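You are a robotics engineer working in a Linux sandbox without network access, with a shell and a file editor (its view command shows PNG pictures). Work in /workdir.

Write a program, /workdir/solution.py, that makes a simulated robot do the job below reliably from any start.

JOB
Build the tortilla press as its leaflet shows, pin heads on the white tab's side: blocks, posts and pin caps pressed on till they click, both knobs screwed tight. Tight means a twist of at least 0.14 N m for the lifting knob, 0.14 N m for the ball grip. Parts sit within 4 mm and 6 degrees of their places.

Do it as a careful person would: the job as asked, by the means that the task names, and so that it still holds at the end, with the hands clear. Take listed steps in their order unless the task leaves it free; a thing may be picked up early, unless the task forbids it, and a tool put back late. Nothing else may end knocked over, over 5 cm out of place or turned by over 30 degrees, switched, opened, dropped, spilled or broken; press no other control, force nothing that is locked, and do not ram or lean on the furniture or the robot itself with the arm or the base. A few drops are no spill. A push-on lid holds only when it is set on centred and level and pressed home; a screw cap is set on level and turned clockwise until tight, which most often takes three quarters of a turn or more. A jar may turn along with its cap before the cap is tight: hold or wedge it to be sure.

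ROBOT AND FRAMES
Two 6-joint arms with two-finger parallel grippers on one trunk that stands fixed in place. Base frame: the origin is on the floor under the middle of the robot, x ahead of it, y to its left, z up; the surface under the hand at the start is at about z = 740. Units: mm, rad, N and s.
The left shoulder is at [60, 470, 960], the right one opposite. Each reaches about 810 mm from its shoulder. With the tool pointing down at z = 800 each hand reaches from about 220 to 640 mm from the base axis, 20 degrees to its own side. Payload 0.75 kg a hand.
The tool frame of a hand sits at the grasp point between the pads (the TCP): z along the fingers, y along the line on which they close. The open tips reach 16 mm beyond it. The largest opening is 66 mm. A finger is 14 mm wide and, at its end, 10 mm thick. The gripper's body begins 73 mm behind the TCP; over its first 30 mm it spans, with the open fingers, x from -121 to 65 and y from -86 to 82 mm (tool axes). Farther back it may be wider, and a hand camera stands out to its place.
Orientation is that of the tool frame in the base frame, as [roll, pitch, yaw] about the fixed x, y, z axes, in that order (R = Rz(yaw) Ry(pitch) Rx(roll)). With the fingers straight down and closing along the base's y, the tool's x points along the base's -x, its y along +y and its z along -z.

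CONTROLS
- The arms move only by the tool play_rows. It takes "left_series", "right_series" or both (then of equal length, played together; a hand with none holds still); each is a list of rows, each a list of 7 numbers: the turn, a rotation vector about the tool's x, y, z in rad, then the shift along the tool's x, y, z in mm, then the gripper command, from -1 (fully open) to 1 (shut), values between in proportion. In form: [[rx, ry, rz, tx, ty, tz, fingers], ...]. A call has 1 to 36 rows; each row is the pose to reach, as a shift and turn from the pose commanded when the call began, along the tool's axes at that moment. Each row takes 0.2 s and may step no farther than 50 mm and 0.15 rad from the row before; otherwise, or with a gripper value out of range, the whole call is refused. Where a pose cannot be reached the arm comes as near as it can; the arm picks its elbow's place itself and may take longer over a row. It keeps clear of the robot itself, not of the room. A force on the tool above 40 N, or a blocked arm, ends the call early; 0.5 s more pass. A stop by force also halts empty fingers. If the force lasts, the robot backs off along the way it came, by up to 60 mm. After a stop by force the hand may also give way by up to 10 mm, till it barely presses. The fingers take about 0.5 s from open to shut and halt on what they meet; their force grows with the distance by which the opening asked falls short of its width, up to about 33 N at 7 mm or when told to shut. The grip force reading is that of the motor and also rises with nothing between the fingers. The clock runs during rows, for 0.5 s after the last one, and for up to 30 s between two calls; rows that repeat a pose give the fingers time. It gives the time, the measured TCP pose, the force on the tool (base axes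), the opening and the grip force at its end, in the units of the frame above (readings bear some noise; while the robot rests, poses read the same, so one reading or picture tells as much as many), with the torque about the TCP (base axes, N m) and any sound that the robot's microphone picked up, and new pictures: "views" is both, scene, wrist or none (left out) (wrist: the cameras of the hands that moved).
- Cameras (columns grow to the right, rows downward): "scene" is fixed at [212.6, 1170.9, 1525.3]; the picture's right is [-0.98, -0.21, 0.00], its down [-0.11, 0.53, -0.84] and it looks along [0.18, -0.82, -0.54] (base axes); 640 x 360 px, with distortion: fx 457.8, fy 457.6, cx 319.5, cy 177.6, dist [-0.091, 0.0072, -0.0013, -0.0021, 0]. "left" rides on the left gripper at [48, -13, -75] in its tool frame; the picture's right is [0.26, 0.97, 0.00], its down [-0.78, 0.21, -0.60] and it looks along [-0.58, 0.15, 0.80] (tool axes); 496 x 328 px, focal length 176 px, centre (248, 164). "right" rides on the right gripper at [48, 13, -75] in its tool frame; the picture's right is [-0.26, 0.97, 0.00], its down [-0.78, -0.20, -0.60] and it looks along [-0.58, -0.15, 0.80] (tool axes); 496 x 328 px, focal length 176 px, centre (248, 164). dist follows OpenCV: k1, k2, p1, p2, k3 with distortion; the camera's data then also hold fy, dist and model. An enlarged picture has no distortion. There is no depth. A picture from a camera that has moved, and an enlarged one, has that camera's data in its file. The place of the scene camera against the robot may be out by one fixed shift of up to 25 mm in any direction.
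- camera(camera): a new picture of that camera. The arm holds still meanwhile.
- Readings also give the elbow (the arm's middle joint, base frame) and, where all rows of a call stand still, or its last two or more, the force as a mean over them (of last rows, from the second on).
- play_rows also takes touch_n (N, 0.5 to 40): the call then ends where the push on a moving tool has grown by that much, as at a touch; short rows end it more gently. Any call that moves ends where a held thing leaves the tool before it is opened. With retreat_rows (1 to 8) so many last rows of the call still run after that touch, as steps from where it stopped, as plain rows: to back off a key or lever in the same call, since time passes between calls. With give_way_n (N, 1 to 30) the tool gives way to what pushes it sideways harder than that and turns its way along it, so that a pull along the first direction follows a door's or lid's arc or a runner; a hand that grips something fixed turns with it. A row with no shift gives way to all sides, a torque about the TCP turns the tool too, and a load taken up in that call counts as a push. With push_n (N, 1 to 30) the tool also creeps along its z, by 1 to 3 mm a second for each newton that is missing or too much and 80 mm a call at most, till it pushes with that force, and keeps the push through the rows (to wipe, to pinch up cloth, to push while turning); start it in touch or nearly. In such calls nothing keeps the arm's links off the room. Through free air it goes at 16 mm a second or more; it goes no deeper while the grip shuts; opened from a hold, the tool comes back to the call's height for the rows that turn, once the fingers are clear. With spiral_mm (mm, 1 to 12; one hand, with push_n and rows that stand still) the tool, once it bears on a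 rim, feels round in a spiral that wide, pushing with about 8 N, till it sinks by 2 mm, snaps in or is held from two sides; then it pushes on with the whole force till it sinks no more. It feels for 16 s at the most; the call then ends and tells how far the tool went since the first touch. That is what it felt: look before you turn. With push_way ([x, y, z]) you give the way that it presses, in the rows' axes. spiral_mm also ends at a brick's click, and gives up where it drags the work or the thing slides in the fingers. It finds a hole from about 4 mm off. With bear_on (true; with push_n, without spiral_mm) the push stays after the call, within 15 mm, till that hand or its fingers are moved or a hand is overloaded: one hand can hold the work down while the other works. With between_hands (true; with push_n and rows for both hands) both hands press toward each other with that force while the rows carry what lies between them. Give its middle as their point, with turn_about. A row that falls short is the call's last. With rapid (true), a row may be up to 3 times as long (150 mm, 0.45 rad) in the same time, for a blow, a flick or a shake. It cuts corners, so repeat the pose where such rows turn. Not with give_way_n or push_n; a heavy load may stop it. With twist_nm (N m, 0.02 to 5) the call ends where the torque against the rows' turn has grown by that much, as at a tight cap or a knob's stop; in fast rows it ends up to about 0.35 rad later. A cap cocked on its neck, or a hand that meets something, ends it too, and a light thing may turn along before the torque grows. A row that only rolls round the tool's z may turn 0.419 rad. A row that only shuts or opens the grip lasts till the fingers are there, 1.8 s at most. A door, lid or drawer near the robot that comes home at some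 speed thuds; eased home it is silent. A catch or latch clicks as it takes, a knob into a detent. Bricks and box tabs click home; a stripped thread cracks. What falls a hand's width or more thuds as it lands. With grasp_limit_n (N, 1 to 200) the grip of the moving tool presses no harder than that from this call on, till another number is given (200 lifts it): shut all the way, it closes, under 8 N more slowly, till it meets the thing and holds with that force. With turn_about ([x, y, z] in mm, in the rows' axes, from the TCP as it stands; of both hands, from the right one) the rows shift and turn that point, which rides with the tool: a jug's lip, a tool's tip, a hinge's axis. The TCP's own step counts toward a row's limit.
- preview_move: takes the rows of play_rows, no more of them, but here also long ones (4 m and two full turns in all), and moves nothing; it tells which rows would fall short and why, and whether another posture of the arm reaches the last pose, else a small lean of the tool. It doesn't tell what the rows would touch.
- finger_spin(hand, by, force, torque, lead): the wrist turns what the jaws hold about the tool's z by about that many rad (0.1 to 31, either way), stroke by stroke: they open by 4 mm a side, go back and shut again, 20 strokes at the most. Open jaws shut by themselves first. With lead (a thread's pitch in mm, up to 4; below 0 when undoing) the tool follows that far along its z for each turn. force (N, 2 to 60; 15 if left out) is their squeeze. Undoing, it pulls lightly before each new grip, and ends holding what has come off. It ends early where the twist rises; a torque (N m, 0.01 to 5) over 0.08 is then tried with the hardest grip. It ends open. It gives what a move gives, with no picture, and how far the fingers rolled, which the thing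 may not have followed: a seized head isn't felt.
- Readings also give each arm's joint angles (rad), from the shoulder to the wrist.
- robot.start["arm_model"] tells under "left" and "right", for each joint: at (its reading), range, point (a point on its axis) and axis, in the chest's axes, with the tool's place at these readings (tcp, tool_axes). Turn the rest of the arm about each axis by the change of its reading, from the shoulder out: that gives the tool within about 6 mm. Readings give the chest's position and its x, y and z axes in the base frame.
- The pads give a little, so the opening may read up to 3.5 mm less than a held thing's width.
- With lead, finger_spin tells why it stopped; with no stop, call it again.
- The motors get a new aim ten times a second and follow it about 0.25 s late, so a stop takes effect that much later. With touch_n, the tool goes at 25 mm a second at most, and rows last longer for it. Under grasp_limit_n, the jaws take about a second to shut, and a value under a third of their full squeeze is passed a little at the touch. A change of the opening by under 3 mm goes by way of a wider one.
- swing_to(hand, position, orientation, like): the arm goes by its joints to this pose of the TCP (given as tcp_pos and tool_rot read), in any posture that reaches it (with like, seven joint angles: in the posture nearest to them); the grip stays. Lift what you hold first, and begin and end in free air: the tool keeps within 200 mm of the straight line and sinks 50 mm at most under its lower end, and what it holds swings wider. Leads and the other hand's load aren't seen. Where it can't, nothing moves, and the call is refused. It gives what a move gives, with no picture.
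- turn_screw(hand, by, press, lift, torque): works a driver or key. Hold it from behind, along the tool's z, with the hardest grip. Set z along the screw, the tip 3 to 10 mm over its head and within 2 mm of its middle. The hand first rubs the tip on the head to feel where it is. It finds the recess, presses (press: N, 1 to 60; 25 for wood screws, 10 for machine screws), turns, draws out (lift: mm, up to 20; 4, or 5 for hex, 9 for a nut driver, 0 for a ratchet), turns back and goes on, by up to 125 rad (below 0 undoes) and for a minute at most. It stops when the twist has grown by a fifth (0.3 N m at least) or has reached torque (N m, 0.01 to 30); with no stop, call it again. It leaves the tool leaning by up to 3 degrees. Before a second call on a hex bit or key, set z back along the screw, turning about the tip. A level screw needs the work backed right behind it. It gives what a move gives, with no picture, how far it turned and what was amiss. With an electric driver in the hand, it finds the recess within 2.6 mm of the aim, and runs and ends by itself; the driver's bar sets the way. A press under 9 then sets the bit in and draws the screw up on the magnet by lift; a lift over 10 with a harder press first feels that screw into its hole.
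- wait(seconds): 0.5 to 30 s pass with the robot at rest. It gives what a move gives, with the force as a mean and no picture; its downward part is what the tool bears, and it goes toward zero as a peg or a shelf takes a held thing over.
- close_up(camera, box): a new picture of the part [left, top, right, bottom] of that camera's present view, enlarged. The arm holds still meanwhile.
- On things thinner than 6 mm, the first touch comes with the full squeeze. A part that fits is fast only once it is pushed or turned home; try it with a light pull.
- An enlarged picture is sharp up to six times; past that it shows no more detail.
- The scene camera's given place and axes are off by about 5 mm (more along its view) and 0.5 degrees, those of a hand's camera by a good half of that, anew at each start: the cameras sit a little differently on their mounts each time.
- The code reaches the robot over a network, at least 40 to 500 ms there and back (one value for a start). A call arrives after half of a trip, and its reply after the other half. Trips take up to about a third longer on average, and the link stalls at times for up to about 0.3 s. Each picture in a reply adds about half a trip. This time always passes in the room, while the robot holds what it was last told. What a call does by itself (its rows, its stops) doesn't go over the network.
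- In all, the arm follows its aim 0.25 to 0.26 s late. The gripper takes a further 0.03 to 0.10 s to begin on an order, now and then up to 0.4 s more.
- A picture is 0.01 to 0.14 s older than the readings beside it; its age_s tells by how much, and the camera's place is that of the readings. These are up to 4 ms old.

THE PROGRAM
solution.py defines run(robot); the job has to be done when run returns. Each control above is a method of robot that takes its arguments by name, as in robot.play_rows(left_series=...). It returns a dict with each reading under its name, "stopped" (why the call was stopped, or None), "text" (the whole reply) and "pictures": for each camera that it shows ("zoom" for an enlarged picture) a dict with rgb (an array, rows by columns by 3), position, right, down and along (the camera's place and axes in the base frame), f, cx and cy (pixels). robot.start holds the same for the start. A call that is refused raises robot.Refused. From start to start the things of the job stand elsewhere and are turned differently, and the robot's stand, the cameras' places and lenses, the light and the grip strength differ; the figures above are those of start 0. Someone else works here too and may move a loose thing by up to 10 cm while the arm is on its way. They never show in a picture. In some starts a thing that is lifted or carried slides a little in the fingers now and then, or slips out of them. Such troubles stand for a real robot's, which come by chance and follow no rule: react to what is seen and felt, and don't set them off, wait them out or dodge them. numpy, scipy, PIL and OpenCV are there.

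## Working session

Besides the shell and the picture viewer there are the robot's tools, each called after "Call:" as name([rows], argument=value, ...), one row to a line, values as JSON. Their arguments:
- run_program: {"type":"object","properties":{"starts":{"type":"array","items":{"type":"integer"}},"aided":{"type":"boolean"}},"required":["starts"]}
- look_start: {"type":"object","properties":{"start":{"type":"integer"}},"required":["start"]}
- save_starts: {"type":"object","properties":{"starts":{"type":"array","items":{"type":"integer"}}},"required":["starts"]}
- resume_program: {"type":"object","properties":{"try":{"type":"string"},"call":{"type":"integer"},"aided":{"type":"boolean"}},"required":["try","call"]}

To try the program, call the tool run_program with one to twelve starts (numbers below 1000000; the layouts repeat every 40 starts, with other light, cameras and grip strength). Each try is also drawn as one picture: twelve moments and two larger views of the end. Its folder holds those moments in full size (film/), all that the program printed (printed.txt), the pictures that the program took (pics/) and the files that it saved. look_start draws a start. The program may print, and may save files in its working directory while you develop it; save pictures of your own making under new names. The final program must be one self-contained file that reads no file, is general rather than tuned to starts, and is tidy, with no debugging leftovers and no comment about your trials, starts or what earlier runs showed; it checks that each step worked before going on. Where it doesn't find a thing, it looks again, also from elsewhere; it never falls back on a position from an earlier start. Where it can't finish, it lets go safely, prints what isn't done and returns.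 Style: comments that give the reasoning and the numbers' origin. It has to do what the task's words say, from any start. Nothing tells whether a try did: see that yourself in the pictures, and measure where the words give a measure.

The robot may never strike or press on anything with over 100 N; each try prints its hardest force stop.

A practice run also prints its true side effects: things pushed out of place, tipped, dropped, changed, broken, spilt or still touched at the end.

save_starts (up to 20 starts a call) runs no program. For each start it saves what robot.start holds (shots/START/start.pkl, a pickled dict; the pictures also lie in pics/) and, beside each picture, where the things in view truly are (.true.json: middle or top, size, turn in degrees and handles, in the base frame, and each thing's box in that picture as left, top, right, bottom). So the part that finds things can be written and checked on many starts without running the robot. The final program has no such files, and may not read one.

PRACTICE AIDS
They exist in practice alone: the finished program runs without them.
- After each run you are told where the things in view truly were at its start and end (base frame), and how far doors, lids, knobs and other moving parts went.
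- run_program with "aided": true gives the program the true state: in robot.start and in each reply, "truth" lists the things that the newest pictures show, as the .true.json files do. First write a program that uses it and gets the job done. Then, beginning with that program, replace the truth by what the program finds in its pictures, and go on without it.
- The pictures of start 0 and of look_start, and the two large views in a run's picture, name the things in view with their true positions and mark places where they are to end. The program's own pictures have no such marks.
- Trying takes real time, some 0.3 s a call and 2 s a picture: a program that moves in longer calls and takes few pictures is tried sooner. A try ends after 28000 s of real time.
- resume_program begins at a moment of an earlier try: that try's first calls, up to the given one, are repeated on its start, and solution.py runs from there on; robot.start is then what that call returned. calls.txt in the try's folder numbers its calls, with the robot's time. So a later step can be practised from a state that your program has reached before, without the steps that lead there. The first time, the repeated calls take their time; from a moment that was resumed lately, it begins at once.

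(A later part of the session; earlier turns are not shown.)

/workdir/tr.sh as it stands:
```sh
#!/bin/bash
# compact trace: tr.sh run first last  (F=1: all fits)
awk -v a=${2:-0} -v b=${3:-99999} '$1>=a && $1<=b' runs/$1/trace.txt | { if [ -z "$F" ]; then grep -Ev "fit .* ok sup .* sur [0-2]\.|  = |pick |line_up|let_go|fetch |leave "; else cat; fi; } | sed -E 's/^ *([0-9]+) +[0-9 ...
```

Call:
run_program(starts=[1,4,6,7,9,10,11,13], aided=true)

```text
start 1: the program ran to its end; ended at 134 s after 136 calls; force stops 0; side effects: none; picture: runs/031_start1/film.png
truly, at the start (base frame, mm): press base middle [401.0, 105.0, 756.0], turned -91.0 degrees; pressing disc middle [520.0, 375.0, 751.0], turned -91.0 degrees; top plate middle [347.0, 388.0, 759.0], turned -86.0 degrees; press lever middle [541.0, 111.0, 756.0], turned -104.0 degrees; long pin middle [529.0, -60.0, 758.0], turned 90.0 degrees; short pin middle [518.0, -94.0, 758.0], turned 90.0 degrees; hinge block middle [669.0, -144.0, 753.0], turned -136.0 degrees; hinge block middle [383.0, -176.0, 753.0], turned -19.0 degrees; lever post middle [411.0, -67.0, 773.0], turned 36.0 degrees; lever post middle [320.0, -92.0, 773.0], turned 16.0 degrees; pin cap middle [525.0, -127.0, 757.0], turned 90.0 degrees; pin cap middle [525.0, -161.0, 757.0], turned 90.0 degrees; lifting knob middle [387.0, -126.0, 750.0], turned 28.0 degrees; ball grip middle [532.0, -211.0, 759.0], turned -7.0 degrees; pin rest middle [525.0, -110.0, 748.0], turned -90.0 degrees; tortilla press leaflet middle [776.0, 173.0, 873.0], turned -87.0 degrees
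truly, at the end (base frame, mm): press base middle [401.0, 105.0, 756.0], turned -91.0 degrees; pressing disc middle [520.0, 375.0, 751.0], turned -91.0 degrees; top plate middle [347.0, 388.0, 759.0], turned -86.0 degrees; press lever middle [541.0, 111.0, 756.0], turned -104.0 degrees; long pin middle [529.0, -60.0, 758.0], turned 90.0 degrees; short pin middle [518.0, -94.0, 758.0], turned 90.0 degrees; hinge block middle [757.0, -128.0, 753.0], turned -144.0 degrees; hinge block middle [433.0, 196.0, 775.0], turned -91.0 degrees; lever post middle [411.0, -67.0, 773.0], turned 36.0 degrees; lever post middle [320.0, -92.0, 773.0], turned 16.0 degrees; pin cap middle [525.0, -127.0, 757.0], turned 90.0 degrees; pin cap middle [525.0, -161.0, 757.0], turned 90.0 degrees; lifting knob middle [387.0, -126.0, 750.0], turned 28.0 degrees; ball grip middle [532.0, -211.0, 759.0], turned -7.0 degrees; sieve disc middle [350.0, 585.0, 751.0], turned 90.0 degrees; mill paddle middle [485.0, 580.0, 786.0], turned 120.0 degrees
press block 2 on: the block is not where it was
press block 2 on: no hand can take the block to its place
press block 2 on: no hand can take the block to its place
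press block 2 on: no hand can take the block to its place
press block 2 on: no hand can take the block to its place
press block 2 on: no hand can take the block to its place
press block 2 on: no hand can take the block to its place
press block 2 on: no hand can take the block to its place
Not done: press block 2 on; press post 1 on; press post 2 on; lay the disc in; lay the plate on; push the long pin in; screw the lifting knob tight; lay the lever between the posts; push the short pin in; press cap 1 on; press cap 2 on; screw the ball grip tight; set plate and lever straight
calls 136 clock 134.3 real 125 cpu 34

start 4: the program ran to its end; ended at 1469 s after 812 calls; force stops 0; side effects: none; picture: runs/031_start4/film.png
truly, at the start (base frame, mm): press base middle [428.0, 129.0, 756.0], turned 93.0 degrees; pressing disc middle [561.0, 402.0, 751.0], turned 178.0 degrees; top plate middle [363.0, 374.0, 759.0], turned -80.0 degrees; press lever middle [573.0, 167.0, 756.0], turned -89.0 degrees; long pin middle [501.0, -53.0, 758.0], turned 84.0 degrees; short pin middle [487.0, -85.0, 758.0], turned 84.0 degrees; hinge block middle [371.0, -109.0, 753.0], turned -17.0 degrees; hinge block middle [300.0, -56.0, 753.0], turned -57.0 degrees; lever post middle [619.0, -29.0, 773.0], turned -113.0 degrees; lever post middle [601.0, -198.0, 773.0], turned 90.0 degrees; pin cap middle [490.0, -119.0, 757.0], turned 84.0 degrees; pin cap middle [486.0, -153.0, 757.0], turned 84.0 degrees; lifting knob middle [292.0, 2.0, 750.0], turned 50.0 degrees; ball grip middle [361.0, -193.0, 759.0], turned 118.0 degrees; pin rest middle [492.0, -102.0, 748.0], turned -96.0 degrees
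truly, at the end (base frame, mm): press base middle [376.0, 30.0, 756.0], turned 74.0 degrees; pressing disc middle [393.0, 26.0, 770.0], turned 74.0 degrees; top plate middle [374.0, 15.0, 783.0], turned 74.0 degrees; press lever middle [372.0, 22.0, 818.0], turned 74.0 degrees; long pin middle [357.0, -59.0, 772.0], turned -106.0 degrees; short pin middle [411.0, 117.0, 811.0], turned -106.0 degrees; hinge block middle [380.0, -67.0, 775.0], turned 74.0 degrees; hinge block middle [322.0, -50.0, 775.0], turned -106.0 degrees; lever post middle [383.0, 124.0, 795.0], turned -106.0 degrees; pin cap middle [297.0, -115.0, 748.0], turned 72.0 degrees; pin cap middle [500.0, -189.0, 757.0], turned 101.0 degrees; lifting knob middle [439.0, 54.0, 792.0], turned -34.0 degrees; ball grip middle [348.0, -189.0, 759.0], turned 115.0 degrees; sieve disc middle [350.0, 585.0, 751.0], turned 90.0 degrees; mill paddle middle [485.0, 580.0, 786.0], turned 120.0 degrees; thumb nut middle [505.0, 670.0, 749.0], turned 90.0 degrees
press post 2 on: the post has slid in the fingers
press cap 1 on: something is in the hand's way
press cap 1 on: something is in the hand's way
press cap 1 on: something is in the hand's way
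press cap 1 on: something is in the hand's way
press cap 1 on: something is in the hand's way
press cap 1 on: something is in the hand's way
press cap 1 on: something is in the hand's way
press cap 1 on: something is in the hand's way
Not done: press cap 1 on; press cap 2 on; screw the ball grip tight; set plate and lever straight
calls 812 clock 1468.7 real 941 cpu 117

start 6: the program ran to its end; ended at 1626 s after 1046 calls; force stops 0; side effects: none; picture: runs/031_start6/film.png
truly, at the start (base frame, mm): press base middle [378.0, 107.0, 756.0], turned -90.0 degrees; pressing disc middle [553.0, 392.0, 751.0], turned -89.0 degrees; top plate middle [349.0, 334.0, 759.0], turned -84.0 degrees; press lever middle [520.0, 104.0, 756.0], turned -89.0 degrees; long pin middle [499.0, -61.0, 758.0], turned 88.0 degrees; short pin middle [487.0, -95.0, 758.0], turned 88.0 degrees; hinge block middle [322.0, -62.0, 753.0], turned 84.0 degrees; hinge block middle [409.0, -208.0, 753.0], turned -168.0 degrees; lever post middle [564.0, 73.0, 773.0], turned -85.0 degrees; lever post middle [636.0, -173.0, 773.0], turned 65.0 degrees; pin cap middle [493.0, -128.0, 757.0], turned 88.0 degrees; pin cap middle [492.0, -162.0, 757.0], turned 88.0 degrees; lifting knob middle [394.0, -107.0, 750.0], turned 31.0 degrees; ball grip middle [320.0, -209.0, 759.0], turned -160.0 degrees; pin rest middle [494.0, -111.0, 748.0], turned -92.0 degrees; tortilla press leaflet middle [751.0, 120.0, 873.0], turned -88.0 degrees
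truly, at the end (base frame, mm): press base middle [411.0, 100.0, 756.0], turned -51.0 degrees; pressing disc middle [399.0, 89.0, 770.0], turned -51.0 degrees; top plate middle [402.0, 111.0, 783.0], turned -51.0 degrees; press lever middle [407.0, 91.0, 819.0], turned -47.0 degrees; long pin middle [354.0, 170.0, 772.0], turned 129.0 degrees; short pin middle [475.0, 16.0, 816.0], turned 133.0 degrees; hinge block middle [377.0, 190.0, 775.0], turned -52.0 degrees; hinge block middle [330.0, 153.0, 775.0], turned 129.0 degrees; lever post middle [488.0, 33.0, 800.0], turned -50.0 degrees; lever post middle [459.0, 8.0, 800.0], turned 132.0 degrees; pin cap middle [502.0, 40.0, 816.0], turned 132.0 degrees; pin cap middle [391.0, 200.0, 772.0], turned 129.0 degrees; lifting knob middle [397.0, 35.0, 792.0], turned -62.0 degrees; ball grip middle [341.0, 164.0, 840.0], turned 19.0 degrees; sieve disc middle [350.0, 585.0, 751.0], turned 90.0 degrees; mill paddle middle [485.0, 580.0, 786.0], turned 120.0 degrees
lay the lever between the posts: the lever has slid in the fingers
lay the lever between the posts: the lever slipped out of the fingers
screw the ball grip tight: the arm was stopped: stopped in row 10 (left hand): the held thing left the tool; the commanded pose is now the measured one
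screw the ball grip tight: the base is not where it was
screw the ball grip tight: the base is not where it was
screw the ball grip tight: the base is not where it was
screw the ball grip tight: the base is not where it was
screw the ball grip tight: the base is not where it was
screw the ball grip tight: the base is not where it was
screw the ball grip tight: the base is not where it was
Not done: screw the ball grip tight; set plate and lever straight
calls 1046 clock 1626.3 real 1245 cpu 111

start 7: the program ran to its end; ended at 341 s after 235 calls; force stops 0; side effects: p disc is still touched; picture: runs/031_start7/film.png
truly, at the start (base frame, mm): press base middle [418.0, 113.0, 756.0], turned -92.0 degrees; pressing disc middle [673.0, 372.0, 751.0], turned 87.0 degrees; top plate middle [410.0, 391.0, 759.0], turned -89.0 degrees; press lever middle [556.0, 181.0, 756.0], turned -90.0 degrees; long pin middle [529.0, -60.0, 758.0], turned 90.0 degrees; short pin middle [518.0, -94.0, 758.0], turned 90.0 degrees; hinge block middle [348.0, -51.0, 753.0], turned -12.0 degrees; hinge block middle [289.0, -20.0, 753.0], turned -88.0 degrees; lever post middle [616.0, -126.0, 773.0], turned 54.0 degrees; lever post middle [396.0, -166.0, 773.0], turned 73.0 degrees; pin cap middle [525.0, -127.0, 757.0], turned 90.0 degrees; pin cap middle [525.0, -161.0, 757.0], turned 90.0 degrees; lifting knob middle [361.0, -113.0, 750.0], turned 84.0 degrees; ball grip middle [492.0, -212.0, 759.0], turned 75.0 degrees; pin rest middle [525.0, -110.0, 748.0], turned -90.0 degrees
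truly, at the end (base frame, mm): press base middle [419.0, 113.0, 756.0], turned -92.0 degrees; pressing disc middle [350.0, -118.0, 771.0], turned 37.0 degrees; top plate middle [410.0, 391.0, 759.0], turned -89.0 degrees; press lever middle [556.0, 181.0, 756.0], turned -90.0 degrees; long pin middle [529.0, -60.0, 758.0], turned 90.0 degrees; short pin middle [518.0, -94.0, 758.0], turned 90.0 degrees; hinge block middle [452.0, 204.0, 775.0], turned 89.0 degrees; lever post middle [434.0, 20.0, 795.0], turned -92.0 degrees; pin cap middle [525.0, -127.0, 757.0], turned 90.0 degrees; pin cap middle [525.0, -161.0, 757.0], turned 90.0 degrees; lifting knob middle [361.0, -115.0, 750.0], turned 82.0 degrees; ball grip middle [492.0, -212.0, 759.0], turned 75.0 degrees; pin rest middle [525.0, -110.0, 748.0], turned -90.0 degrees; tortilla press leaflet middle [763.0, 43.0, 873.0], turned -95.0 degrees
lay the disc in: something is in the hand's way
lay the disc in: something is in the hand's way
lay the disc in: something is in the hand's way
lay the disc in: something is in the hand's way
lay the disc in: something is in the hand's way
lay the disc in: something is in the hand's way
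lay the disc in: something is in the hand's way
lay the disc in: something is in the hand's way
clearing the left hand: something is in the hand's way
Not done: lay the disc in; lay the plate on; push the long pin in; screw the lifting knob tight; lay the lever between the posts; push the short pin in; press cap 1 on; press cap 2 on; screw the ball grip tight; set plate and lever straight
calls 235 clock 340.6 real 244 cpu 34

start 9: the program ran to its end; ended at 1246 s after 736 calls; force stops 0; side effects: none; picture: runs/031_start9/film.png
truly, at the start (base frame, mm): press base middle [427.0, 119.0, 756.0], turned -89.0 degrees; pressing disc middle [551.0, 355.0, 751.0], turned -105.0 degrees; top plate middle [344.0, 384.0, 759.0], turned -95.0 degrees; press lever middle [596.0, 101.0, 756.0], turned -114.0 degrees; long pin middle [514.0, -51.0, 758.0], turned 81.0 degrees; short pin middle [498.0, -83.0, 758.0], turned 81.0 degrees; hinge block middle [317.0, 56.0, 753.0], turned -76.0 degrees; hinge block middle [326.0, -92.0, 753.0], turned 54.0 degrees; lever post middle [605.0, -45.0, 773.0], turned -131.0 degrees; lever post middle [483.0, -215.0, 773.0], turned -62.0 degrees; pin cap middle [499.0, -117.0, 757.0], turned 81.0 degrees; pin cap middle [494.0, -150.0, 757.0], turned 81.0 degrees; lifting knob middle [391.0, -121.0, 750.0], turned 177.0 degrees; ball grip middle [393.0, -217.0, 759.0], turned 128.0 degrees; pin rest middle [502.0, -100.0, 748.0], turned -99.0 degrees
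truly, at the end (base frame, mm): press base middle [437.0, 171.0, 756.0], turned -34.0 degrees; pressing disc middle [429.0, 157.0, 770.0], turned -34.0 degrees; top plate middle [423.0, 178.0, 783.0], turned -35.0 degrees; press lever middle [429.0, 176.0, 818.0], turned -34.0 degrees; long pin middle [360.0, 221.0, 772.0], turned 145.0 degrees; hinge block middle [378.0, 247.0, 775.0], turned 146.0 degrees; hinge block middle [344.0, 197.0, 775.0], turned -33.0 degrees; lever post middle [524.0, 135.0, 795.0], turned -34.0 degrees; lever post middle [503.0, 104.0, 795.0], turned -34.0 degrees; pin cap middle [564.0, 209.0, 748.0], turned 145.0 degrees; pin cap middle [495.0, -152.0, 757.0], turned 81.0 degrees; lifting knob middle [440.0, 103.0, 792.0], turned 140.0 degrees; ball grip middle [393.0, -217.0, 759.0], turned 128.0 degrees; sieve disc middle [350.0, 585.0, 751.0], turned 90.0 degrees; mill paddle middle [485.0, 580.0, 786.0], turned 120.0 degrees; thumb nut middle [505.0, 670.0, 749.0], turned 90.0 degrees
screw the lifting knob tight: the plate is not where it was
lay the lever between the posts: the fingers missed the lever
press cap 1 on: something is in the hand's way
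press cap 1 on: something is in the hand's way
press cap 1 on: something is in the hand's way
press cap 1 on: something is in the hand's way
press cap 1 on: something is in the hand's way
press cap 1 on: something is in the hand's way
press cap 1 on: something is in the hand's way
press cap 1 on: something is in the hand's way
Not done: press cap 1 on; press cap 2 on; screw the ball grip tight; set plate and lever straight
calls 736 clock 1246.0 real 823 cpu 101

start 10: the program ran to its end; ended at 1425 s after 965 calls; force stops 0; side effects: none; picture: runs/031_start10/film.png
truly, at the start (base frame, mm): press base middle [451.0, 108.0, 756.0], turned -92.0 degrees; pressing disc middle [594.0, 344.0, 751.0], turned 154.0 degrees; top plate middle [405.0, 352.0, 759.0], turned -98.0 degrees; press lever middle [606.0, 109.0, 756.0], turned -105.0 degrees; long pin middle [584.0, -80.0, 758.0], turned 95.0 degrees; short pin middle [576.0, -115.0, 758.0], turned 95.0 degrees; hinge block middle [464.0, -66.0, 753.0], turned -106.0 degrees; hinge block middle [370.0, -164.0, 753.0], turned 57.0 degrees; lever post middle [456.0, -186.0, 773.0], turned 150.0 degrees; lever post middle [446.0, -138.0, 773.0], turned 160.0 degrees; pin cap middle [586.0, -148.0, 757.0], turned 95.0 degrees; pin cap middle [589.0, -182.0, 757.0], turned 95.0 degrees; lifting knob middle [336.0, -226.0, 750.0], turned -90.0 degrees; ball grip middle [370.0, -89.0, 759.0], turned -63.0 degrees; pin rest middle [584.0, -131.0, 748.0], turned -85.0 degrees
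truly, at the end (base frame, mm): press base middle [469.0, 120.0, 756.0], turned -38.0 degrees; pressing disc middle [460.0, 107.0, 770.0], turned -39.0 degrees; top plate middle [457.0, 129.0, 783.0], turned -38.0 degrees; press lever middle [466.0, 111.0, 819.0], turned -35.0 degrees; short pin middle [549.0, 52.0, 816.0], turned 146.0 degrees; hinge block middle [415.0, 201.0, 775.0], turned -38.0 degrees; hinge block middle [378.0, 153.0, 775.0], turned 142.0 degrees; lever post middle [535.0, 41.0, 800.0], turned 145.0 degrees; lever post middle [558.0, 72.0, 800.0], turned -36.0 degrees; pin cap middle [570.0, 82.0, 817.0], turned 146.0 degrees; lifting knob middle [469.0, 53.0, 792.0], turned 75.0 degrees; ball grip middle [386.0, 166.0, 840.0], turned 52.0 degrees; sieve disc middle [400.0, 585.0, 751.0], turned 90.0 degrees; mill paddle middle [535.0, 580.0, 786.0], turned 120.0 degrees; cast iron pot middle [435.0, 765.0, 778.0], turned -90.0 degrees; mill crank middle [635.0, 609.0, 760.0], turned -90.0 degrees
lay the lever between the posts: the lever has slid in the fingers
screw the ball grip tight: the arm was stopped: stopped in row 11 (left hand): the held thing left the tool; the commanded pose is now the measured one
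screw the ball grip tight: the base is not where it was
screw the ball grip tight: the base is not where it was
screw the ball grip tight: the base is not where it was
screw the ball grip tight: the base is not where it was
screw the ball grip tight: the base is not where it was
screw the ball grip tight: the base is not where it was
screw the ball grip tight: the base is not where it was
Not done: screw the ball grip tight; set plate and lever straight
calls 965 clock 1424.8 real 1091 cpu 108

start 11: the program ran to its end; ended at 1687 s after 957 calls; force stops 0; side effects: none; picture: runs/031_start11/film.png
truly, at the start (base frame, mm): press base middle [354.0, 96.0, 756.0], turned -94.0 degrees; pressing disc middle [586.0, 365.0, 751.0], turned -91.0 degrees; top plate middle [360.0, 346.0, 759.0], turned -76.0 degrees; press lever middle [493.0, 113.0, 756.0], turned -95.0 degrees; long pin middle [583.0, -45.0, 758.0], turned 94.0 degrees; short pin middle [574.0, -79.0, 758.0], turned 94.0 degrees; hinge block middle [446.0, -66.0, 753.0], turned 0.0 degrees; hinge block middle [548.0, 62.0, 753.0], turned 45.0 degrees; lever post middle [480.0, -118.0, 773.0], turned 5.0 degrees; lever post middle [615.0, -204.0, 773.0], turned 49.0 degrees; pin cap middle [583.0, -112.0, 757.0], turned 94.0 degrees; pin cap middle [586.0, -146.0, 757.0], turned 94.0 degrees; lifting knob middle [555.0, -206.0, 750.0], turned 120.0 degrees; ball grip middle [383.0, -74.0, 759.0], turned 35.0 degrees; pin rest middle [582.0, -95.0, 748.0], turned -86.0 degrees
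truly, at the end (base frame, mm): press base middle [396.0, 91.0, 756.0], turned -57.0 degrees; pressing disc middle [382.0, 83.0, 770.0], turned -57.0 degrees; top plate middle [386.0, 104.0, 783.0], turned -58.0 degrees; press lever middle [391.0, 99.0, 818.0], turned -57.0 degrees; long pin middle [344.0, 168.0, 772.0], turned 123.0 degrees; short pin middle [445.0, 13.0, 811.0], turned 124.0 degrees; hinge block middle [371.0, 184.0, 775.0], turned -56.0 degrees; hinge block middle [320.0, 151.0, 775.0], turned -56.0 degrees; lever post middle [462.0, 24.0, 795.0], turned -55.0 degrees; lever post middle [430.0, 3.0, 795.0], turned 125.0 degrees; pin cap middle [475.0, 33.0, 811.0], turned 124.0 degrees; pin cap middle [384.0, 193.0, 772.0], turned 123.0 degrees; lifting knob middle [371.0, 29.0, 792.0], turned -142.0 degrees; ball grip middle [338.0, 181.0, 842.0], turned -31.0 degrees; sieve disc middle [350.0, 585.0, 751.0], turned 90.0 degrees; mill paddle middle [485.0, 580.0, 786.0], turned 120.0 degrees
lay the lever between the posts: the arm was stopped: stopped in row 4 (left hand): the held thing left the tool; the commanded pose is now the measured one
screw the ball grip tight: the arm was stopped: stopped in row 15 (left hand): the held thing left the tool; the commanded pose is now the measured one
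screw the ball grip tight: the arm was stopped: stopped in row 15 (left hand): the held thing left the tool; the commanded pose is now the measured one
screw the ball grip tight: no hand can push the block
The tortilla press is built.
calls 957 clock 1686.9 real 1268 cpu 105

start 13: the program ran to its end; ended at 2240 s after 1491 calls; force stops 0; side effects: none; picture: runs/031_start13/film.png
truly, at the start (base frame, mm): press base middle [379.0, 157.0, 756.0], turned -101.0 degrees; pressing disc middle [587.0, 465.0, 751.0], turned 99.0 degrees; top plate middle [365.0, 422.0, 759.0], turned -86.0 degrees; press lever middle [616.0, 63.0, 756.0], turned -94.0 degrees; long pin middle [529.0, -10.0, 758.0], turned 90.0 degrees; short pin middle [518.0, -44.0, 758.0], turned 90.0 degrees; hinge block middle [411.0, -91.0, 753.0], turned 113.0 degrees; hinge block middle [550.0, 106.0, 753.0], turned 84.0 degrees; lever post middle [514.0, 157.0, 773.0], turned -171.0 degrees; lever post middle [312.0, -109.0, 773.0], turned 165.0 degrees; pin cap middle [525.0, -77.0, 757.0], turned 90.0 degrees; pin cap middle [525.0, -111.0, 757.0], turned 90.0 degrees; lifting knob middle [335.0, -166.0, 750.0], turned 28.0 degrees; ball grip middle [537.0, -161.0, 759.0], turned 92.0 degrees; pin rest middle [525.0, -60.0, 748.0], turned -90.0 degrees
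truly, at the end (base frame, mm): press base middle [406.0, 111.0, 756.0], turned -50.0 degrees; pressing disc middle [394.0, 99.0, 770.0], turned -50.0 degrees; top plate middle [397.0, 123.0, 783.0], turned -51.0 degrees; press lever middle [400.0, 121.0, 818.0], turned -51.0 degrees; long pin middle [347.0, 181.0, 772.0], turned 129.0 degrees; short pin middle [464.0, 40.0, 811.0], turned 130.0 degrees; hinge block middle [325.0, 163.0, 775.0], turned -52.0 degrees; hinge block middle [371.0, 201.0, 775.0], turned -51.0 degrees; lever post middle [480.0, 52.0, 795.0], turned 130.0 degrees; lever post middle [451.0, 28.0, 795.0], turned -50.0 degrees; pin cap middle [384.0, 211.0, 772.0], turned 129.0 degrees; lifting knob middle [392.0, 47.0, 792.0], turned -11.0 degrees; ball grip middle [338.0, 196.0, 842.0], turned -134.0 degrees; sieve disc middle [350.0, 635.0, 751.0], turned 90.0 degrees; mill paddle middle [485.0, 630.0, 786.0], turned 120.0 degrees; mill crank middle [585.0, 659.0, 760.0], turned -90.0 degrees
push the long pin in: the long pin has slid in the fingers
screw the lifting knob tight: the arm was stopped: stopped in row 9 (left hand): the held thing left the tool; the commanded pose is now the measured one
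lay the lever between the posts: the lever has slid in the fingers
press cap 1 on: the fingers missed the cap
press cap 1 on: the arm was stopped: stopped in row 1 (right hand): the held thing left the tool; the commanded pose is now the measured one
press cap 1 on: the fingers missed the cap
press cap 1 on: the fingers missed the cap
press cap 1 on: the fingers missed the cap
screw the ball grip tight: the ball is not where it was
screw the ball grip tight: the ball is not where it was
screw the ball grip tight: the ball is not where it was
screw the ball grip tight: the ball is not where it was
screw the ball grip tight: the ball is not where it was
screw the ball grip tight: the lever is not where it was
screw the ball grip tight: the lever is not where it was
The tortilla press is built.
calls 1491 clock 2240.2 real 2045 cpu 165
```

```bash
cd /workdir; ./tr.sh 031_start1 60 112 | tail -32; echo; echo ======= 7; ./tr.sh 031_start7 165 205
```

```text
91 fingers left 0 gap 39.3
92 glide left [322.4 -41.1 792.8] left [1.5 0.9 -0.3] F [1.7 -3.9 -5.5] 
93 travel left [431.2 198.2 827.8]
97 close_in left [431.6 197.9 802.7] None 2.1/-2.9/0.6 [1.6 -1.4 2.9] F [-3.3 2.3 1.6]
99 enter Fitting 6
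100 close_in left [431.6 197.8 797.5] None 0.4/0.6/0.4 [-0.3 -0.2 -0.6] F [-0.9 -0.2 1.9]
101 glide left [431.5 197.8 788.5] left [-0 -0.1 -1.4] F [1.8 -2.4 4.7] miss [0.1 -0.1 5.9] turn [-0.2 -0.1 -0.1]
104 glide left [431.5 197.7 783.9] left [-0.2 -0.2 -1.4] F [-0.1 -0.8 5.2] miss [0.2 -0.3 1.4] turn [-0.2 0 -0.1]
105 > play_rows {} heard: snap
105 glide left [431.5 197.7 781.9] left [0 0.3 -2.5] F [-0.7 -0.5 8.4] miss [-0.3 -0.1 0.5] turn [-0.3 0 -0.1]
106 fingers left 47.3 gap 47.4
107 glide left [430.6 198.7 830.9] left [-0.1 -2.1 1.3] F [0.2 -0.2 -6.9] 
107 #### step upright 1
107 plan block16 3.8 right width 16 0.6/34 > 0.4/34 [277 159 740] False cpu 0.3
107 grasp block16 Hold
107 travel left [330 440 1010]
108 travel right [664.8 -148.4 820.2]
109 truth block [699,-139,753] -138.0 1 [740,766]
110 truth block [710,-138,753] -138.0 1 [740,766]
110 fit block FAIL sup 0.15 sur 1.2 det 0.00 n 182 d [1.3 -0.5 1.1] [-0 -0.2 -0.6]
111 truth block [736,-132,753] -144.0 0 [740,766]
111 fit block FAIL sup 0.07 sur 2.9 det 0.00 n 203 d [2.9 -9.1 1.6] [-0.2 -0.3 -3.3]
111 !! Trouble('the block is not where it was') 
111 #### TROUBLE Trouble('the block is not where it was') spot:59 < come_down:73 < straddle:85 < grasp:90 < pick:105 < fetch:156 < bring:167 < upright:176
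111 recover 
111 withdraw left
111 withdraw right
112 truth block [757,-128,753] -144.0 0 [740,766]
112 glide right [665.7 -147 884.3] left [0.1 -0.5 -3.3] F [1.4 1.3 -5] 
112 look_again block16
112 overlook [668.84 -144.48 753.04] 153.21 (left right) 0
112 travel right [633.8 -156.7 826.2]

======= 7
165 travel left [747.1 367.6 816.2]
167 fit disc ok sup 0.81 sur 3.0 det 0.75 n 161 d [-0.1 2.8 -2.7] [0.7 -0.2 -0.3]
168 close_in left [745.8 366.8 783.5] None 1.5/3.5/0.4 [-1.4 -0.7 -3.5] F [-11.4 2 3.2]
171 close_in left [745.6 366.7 783.6] None 1.9/1.2/0.2 0.3/0.1/0.1 [-0.2 -0.1 -0.1] F [-8.1 1.4 3.4]
172 glide left [745.6 366.7 760.6] left [-0 1.8 -0.6] F [-9.6 1.6 3.9] 
173 truth disc [673,371,751] 86.0 0 [740,762]
173 fingers left 0 gap 21.2
174 glide left [745.7 364.3 790.8] left [-1.4 1.4 0.2] F [15.9 -2.8 -6.8] 
175 set_down left [346 -106.6 740]
175 travel left [394.5 -173.7 786.6]
179 > play_rows {} left hand out of reach,approached as far as the arm can: row 5 (row 5: joint 2 at its end (1 is at the shoulder); short by 6.0 mm and 0.0 rad)
180 !! Trouble("something is in the hand's way") 
180 #### TROUBLE Trouble("something is in the hand's way") close_in:255 < set_down:172 < fetch:159 < bring:167 < disc:197
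180 recover 
180 withdraw left
181 glide left [395 -171.1 804] left [1 -2.2 -12.4] F [7.4 -18.5 -5.8] 
181 withdraw right
182 set_down left [346 -106.6 740]
182 travel left [394.3 -173.5 786]
187 !! Trouble("something is in the hand's way") 
187 !! Trouble("something is in the hand's way") 
187 recover 
187 withdraw left
188 glide left [395.5 -173.3 807.3] left [1.5 -1.9 -12.5] F [8.2 -18.8 -6.4] 
188 withdraw right
189 set_down left [346 -106.6 740]
189 travel left [394.4 -173.7 785.9]
194 !! Trouble("something is in the hand's way") 
194 !! Trouble("something is in the hand's way") 
194 recover 
194 withdraw left
195 glide left [396.7 -172.5 806.4] left [0.6 -1.6 -10.8] F [6.3 -15.5 -7.5] 
195 withdraw right
196 set_down left [346 -106.6 740]
196 travel left [394.3 -173.6 785.8]
201 truth knob [361,-114,750] 83.0 0 [740,760]
201 !! Trouble("something is in the hand's way") 
201 !! Trouble("something is in the hand's way") 
201 recover 
201 withdraw left
202 glide left [395.7 -172.3 806.2] left [1.1 -2.1 -9.9] F [4.2 -9.8 -5.9] 
202 withdraw right
203 set_down left [346 -106.6 740]
203 travel left [394.2 -173.6 785.7]
```

```bash
cd /workdir; for s in 4 9; do echo "== $s"; grep '####' runs/031_start$s/trace.txt | cut -c1-170 | tail -n +9| head -16; done; n=$(grep 'step cap' runs/031_start9/trace.txt | head -1 | awk '{print $1}'); W=260 ./tr.sh 031_start9 $n $((n+85))
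```

```text
== 4
 234  340.3 #### step plate
 272  406.5 #### step pin plate
 370  575.6 #### step pin plate
 384  600.2 #### step knob knob plate
 506  859.5 #### step lever
 559  953.1 #### step pin lever
 629 1073.3 #### step cap
 726 1286.4 #### TROUBLE Trouble("something is in the hand's way") close_in:255 < come_down:77 < straddle:85 < grasp:90 < pick:105 < fetch:156 < cap:374
 731 1291.4 #### step cap
 750 1338.7 #### TROUBLE Trouble("something is in the hand's way") close_in:255 < come_down:77 < straddle:85 < grasp:90 < pick:105 < fetch:156 < cap:374
 755 1343.7 #### step cap
 760 1358.8 #### TROUBLE Trouble("something is in the hand's way") close_in:255 < come_down:77 < straddle:85 < grasp:90 < pick:105 < fetch:156 < cap:374
 765 1363.8 #### step cap
 770 1379.0 #### TROUBLE Trouble("something is in the hand's way") close_in:255 < come_down:77 < straddle:85 < grasp:90 < pick:105 < fetch:156 < cap:374
 775 1384.3 #### step cap
 780 1399.3 #### TROUBLE Trouble("something is in the hand's way") close_in:255 < come_down:77 < straddle:85 < grasp:90 < pick:105 < fetch:156 < cap:374
== 9
 282  397.1 #### step knob knob plate
 407  649.2 #### TROUBLE Trouble('the plate is not where it was') see_work:211 < knob:339
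 411  654.7 #### step knob knob plate
 433  686.0 #### step lever
 468  744.7 #### TROUBLE Trouble('the fingers missed the lever') grasp:93 < pick:105 < fetch:156 < bring:167 < lever:223
 475  755.6 #### step lever
 514  813.3 #### step pin lever
 563  888.5 #### step cap
 636 1055.7 #### TROUBLE Trouble("something is in the hand's way") close_in:255 < reach:320 < cap:379
 652 1080.1 #### step cap
 674 1125.3 #### TROUBLE Trouble("something is in the hand's way") close_in:255 < come_down:77 < straddle:85 < grasp:90 < pick:105 < fetch:156 < cap:374
 679 1130.6 #### step cap
 684 1144.2 #### TROUBLE Trouble("something is in the hand's way") close_in:255 < come_down:77 < straddle:85 < grasp:90 < pick:105 < fetch:156 < cap:374
 689 1149.4 #### step cap
 694 1163.2 #### TROUBLE Trouble("something is in the hand's way") close_in:255 < come_down:77 < straddle:85 < grasp:90 < pick:105 < fetch:156 < cap:374
 699 1168.5 #### step cap
563 reviewed plate hole [0.1 0.1] tail [0 -2] TRUE hole [-0.3 0.6] tail [-0.3 -2] lever hole [0 1.1] tail [0 -0] TRUE hole [0.4 0.2] tail [0.4 0.2] base [427 118] -89.1
563 #### step cap
563 straighten plate 3.50
563 straighten lever 4.50
563 slide_press (Capping Capping Crowning)
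563 slide base8 (Capping Capping Crowning)
563 plan cap21 4.7 right width 16 1.4/24 > 0.2/24 [492 -223.5 748] False cpu 0.7
563 plan cap22 7.4 right width 16 2.0/34 > 1.4/34 [289.7 176.9 748] False cpu 0.6
563 plan ball17 4.1 right width 30 0.3/34 > 2.1/34 [317 184 740] False cpu 0.4
563 plan cap21 5.0 right width 16.0 1.2/20 > 0.6/20 [517 -223.5 748] False cpu 0.7
563 plan cap22 7.1 right width 16 0.5/12 > 0.3/12 [587.6 -172.1 748] False cpu 0.7
563 plan ball17 2.7 right width 30 0.3/34 > 0.4/34 [317 109 740] False cpu 0.5
563 plan cap21 3.4 right width 16 0.8/34 > 0.4/34 [367 1.5 748] False cpu 0.6
563 plan cap22 2.9 right width 16 0.4/0 > 0.0/0 [399.1 -18.3 748] False cpu 0.5
563 plan ball17 1.6 right width 30 0.0/0 > 0.1/0 [367 9 740] False cpu 0.2
563 plan cap21 5.1 right width 16 1.2/24 > 0.2/24 [310.9 -186.6 748] False cpu 0.7
563 plan cap22 5.5 right width 16 1.1/34 > 1.1/34 [517 1.5 748] False cpu 0.6
563 plan ball17 4.0 right width 30 0.2/24 > 0.5/24 [517 9 740] False cpu 0.3
563 SLIDE to [427 178] -29.1 via [427 148] [('left',array([-127.,-58.,22]),array([0.,0.,-1]),np.float64(0.0)),('right',array([128.,-52.,23]),array([0 ,0.67,-0.74]),np.float64(1.3))]
563 reach Hold base8 [1 0 0] alone=True
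563 travel left [366.9 256.1 794.4]
567 close_in left [367.2 256.2 764.4] None 6.2/1.9/0.3 2.0/0.5/0.3 [1.6 -0.5 1.2] F [-6.3 4 3.1]
570 close_in left [367.3 249.1 764.4] None 1.6/1.0/0.2 0.5/0.5/0.3 [0.4 -0.5 0.3] F [-5.3 4.3 2.8]
570 reach Hold base8 [-1 -0 -0] alone=False
570 travel right [377.4 -22.8 794.6]
573 close_in right [376.9 -22.6 764.6] None 0.3/0.4/0.3 [-0.3 0.4 -0] F [-1.3 -6.9 3.2]
575 close_in right [376.9 -15.6 764.7] None 0.7/0.3/0.2 [-0.6 0.3 0.4] F [-3 -8 3.5]
576 both [('left',array([-7.7,12 ,0.2]),array([368.1,242.5,765.2])),('right',array([-4.5,-11.6,3.5]),array([373.1,-5.7,767]))]
577 truth base [437,164,756] -39.0 0 [740,772]
577 truth disc [428,151,770] -39.0 0 [759,781]
577 truth plate [423,173,783] -40.0 0 [764,802]
577 truth lever [427,168,818] -37.0 0 [802,834]
577 truth long pin [364,221,772] 140.0 90 [762,783]
577 truth short pin [505,101,811] 141.0 90 [801,822]
577 truth block [384,246,775] 141.0 0 [762,788]
577 truth block [346,199,775] -38.0 0 [762,788]
577 truth post [520,122,795] -39.0 0 [762,827]
577 truth post [496,92,795] -39.0 0 [762,827]
577 truth knob [433,97,792] 135.0 0 [782,802]
577 both [('left',array([-8.2,12.6,3.6]),array([301 ,193.9,767.6])),('right',array([-4 ,-17 ,2.9]),array([504.6,50.7,763.1]))]
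578 truth base [437,171,756] -34.0 0 [740,772]
578 truth disc [429,157,770] -34.0 0 [759,781]
578 truth plate [423,178,783] -35.0 0 [764,802]
578 truth lever [428,173,818] -32.0 0 [802,834]
578 truth long pin [360,221,772] 145.0 90 [762,783]
578 truth short pin [510,113,811] 146.0 90 [801,822]
578 truth block [378,247,775] 146.0 0 [762,788]
578 truth block [344,197,775] -33.0 0 [762,788]
578 truth post [524,135,795] -34.0 0 [762,827]
578 truth post [503,104,795] -34.0 0 [762,827]
578 truth knob [440,103,792] 140.0 0 [782,802]
578 both [('left',array([-11.1,14.2,5.4]),array([299.1,187.3,767.2])),('right',array([-4.8,-17.1,3.5]),array([516 ,64.4,762.1]))]
579 both [('left',array([5.2,-5.6,-4.4]),array([290.3,188.2,768.9])),('right',array([-11.3,-10 ,3.2]),array([527.4,59.3,765.2]))]
580 glide left [290.3 188.2 858.9] left [-0.4 5.3 -2] F [-1.3 -0.2 -5.1] 
581 glide right [527.5 59.4 855.1] left [-0.7 0.1 -2.4] F [8.3 8.1 -5.1] 
581 review 
581 overlook [436.65 172.29 814.69] 240 (left right)
581 travel right [330 -440 1010]
582 travel left [432.1 185.8 969.8]
586 fit lever ok sup 0.79 sur 3.2 det 0.59 n 160 d [0.1 -3.1 -3.3] [0.2 0 1.6]
586 reviewed plate hole [0.9 -0.5] tail [0.9 -2.5] TRUE hole [0.2 -0.7] tail [0.2 -3.3] lever hole [-0.4 0.5] tail [-0.3 -6.3] TRUE hole [1.8 0.2] tail [1.9 -6.9] base [437.3 169.8] -33.9
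586 plan cap21 4.4 right width 16 0.8/34 > 0.4/34 [367 1.5 748] False cpu 0.6
586 grasp cap21 Hold
586 travel left [330 440 1010]
587 travel right [498.2 -117.2 825.9]
589 fit rest ok sup 0.86 sur 3.6 det 0.80 n 216 d [1.1 -0.3 -1.3] [-0.2 0.3 1]
591 close_in right [498.8 -117.6 789.8] None 1.8/2.8/0.6 [-1.8 -0.1 -2.8] F [-2.1 -2.9 3.3]
593 close_in right [498.8 -117.6 789.8] None 0.5/-0.9/0.3 [0.5 0.1 0.9] F [-5.4 -5.9 3.5]
594 glide right [498.8 -117.6 770.8] left [-0.1 0.4 0] F [-5.3 -6.4 4.6] 
595 truth cap [501,-118,757] 82.0 90 [749,765]
595 fingers right 0 gap 14.9
596 glide right [499.1 -117.6 801] left [-0.8 -1.4 -2.6] F [6.3 8.1 -5.7] 
597 set_down right [367 1.5 748]
597 travel right [367 8 787.4]
601 close_in right [367 8.1 770.4] None 1.5/1.4/0.7 [0 -1.5 -1.4] F [-4.2 -4.6 4.1]
602 glide right [367 8.1 761.4] left [0.1 -1.5 -1] F [-5.4 -6.8 6.4] 
603 truth cap [366,11,748] 180.0 90 [738,758]
603 fingers right 26.8 gap 27.1
604 glide right [367.3 8.7 816.3] left [-1.9 -2.2 -1.9] F [4.6 6.2 -6] 
605 plan cap21 1.7 left width 16 0.1/12 > 0.8/19 [529.3 141.7 812.3] cpu 0.3
605 grasp cap21 Hold
605 travel right [330 -440 1010]
606 travel left [367.2 16.7 816.8]
610 close_in left [367.6 16.6 780.3] None 4.9/2.6/0.7 2.5/-0.3/0.1 [-2.5 0.5 0.3] F [1.5 0.1 2.4]
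614 close_in left [367.6 16.7 780.1] None 1.5/-0.8/0.4 2.2/1.8/0.3 1.2/-1.3/0.3 [0.3 1.1 1.3] F [-3 4 3.4]
615 glide left [367.6 16.7 761.1] left [0.1 0.8 -0.9] F [-0.1 -0.7 2.6] 
616 truth cap [366,10,748] 180.0 90 [738,758]
616 fingers left 0 gap 14.5
617 glide left [366.6 15 791.5] left [1.3 -2.2 3.8] F [1.8 -2.5 -4.7] 
618 travel left [542.2 167.7 850.6]
627 close_in left [542.6 168.2 825.7] None 5.2/2.0/0.7 4.3/1.1/0.5 4.6/0.7/0.5 3.0/0.4/0.4 3.1/0.2/0.2 1.4/0.1/0.2 [0.6 -0.5 1.1] F [12.4 -6.8 -3.5]
629 reach Hold base8 [0 1 0] alone=False
629 travel right [474.4 65.7 854]
632 close_in right [474.3 65.5 823.9] None 1.1/0.3/0.5 [0.6 -0 -0.9] F [-6.6 -11.6 2]
634 truth lever [428,174,818] -32.0 0 [802,834]
634 truth short pin [511,115,812] 145.0 88 [801,824]
635 truth lever [427,174,818] -32.0 0 [802,834]
635 truth short pin [512,116,812] 145.0 88 [800,824]
636 truth short pin [512,116,811] 146.0 90 [801,822]
636 !! Trouble("something is in the hand's way") 
636 #### TROUBLE Trouble("something is in the hand's way") close_in:255 < reach:320 < cap:379
636 recover 
636 withdraw left
637 glide left [543 170.4 827.2] left [1.5 1.8 -0.3] F [9.1 -5.7 -4.1] miss [-0.9 -2 16.6] turn [0.4 0.2 -0]
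638 glide left [541.5 168.6 852.5] left [1.8 -0.8 2.3] F [-0.1 -0.3 -6] 
638 withdraw right
639 glide right [476.4 71.4 879.2] left [0.8 0.2 -0.1] F [0.2 1.1 -4.9] 
640 set_down left [562.6 202.9 750.3]
640 travel right [330 -440 1010]
641 travel left [566.3 214.3 789.5]
644 close_in left [566.3 214.2 772.6] None 0.5/3.7/0.8 [0.3 -0.4 -3.7] F [2.4 -2.1 3.2]
645 glide left [566.3 214.2 763.6] left [3 -2 1] F [-13.5 6.1 5.6] 
646 truth cap [564,209,748] 144.0 90 [738,758]
646 fingers left 26.5 gap 26.7
647 glide left [565.4 214.8 819.3] left [1.3 -1.9 4.2] F [-0.3 -0.1 -6.5] 
648 search fallen=True
648 review 
648 overlook [437.98 170.53 814.86] 240 (left right)
648 travel left [433.4 184.1 969.9]
```

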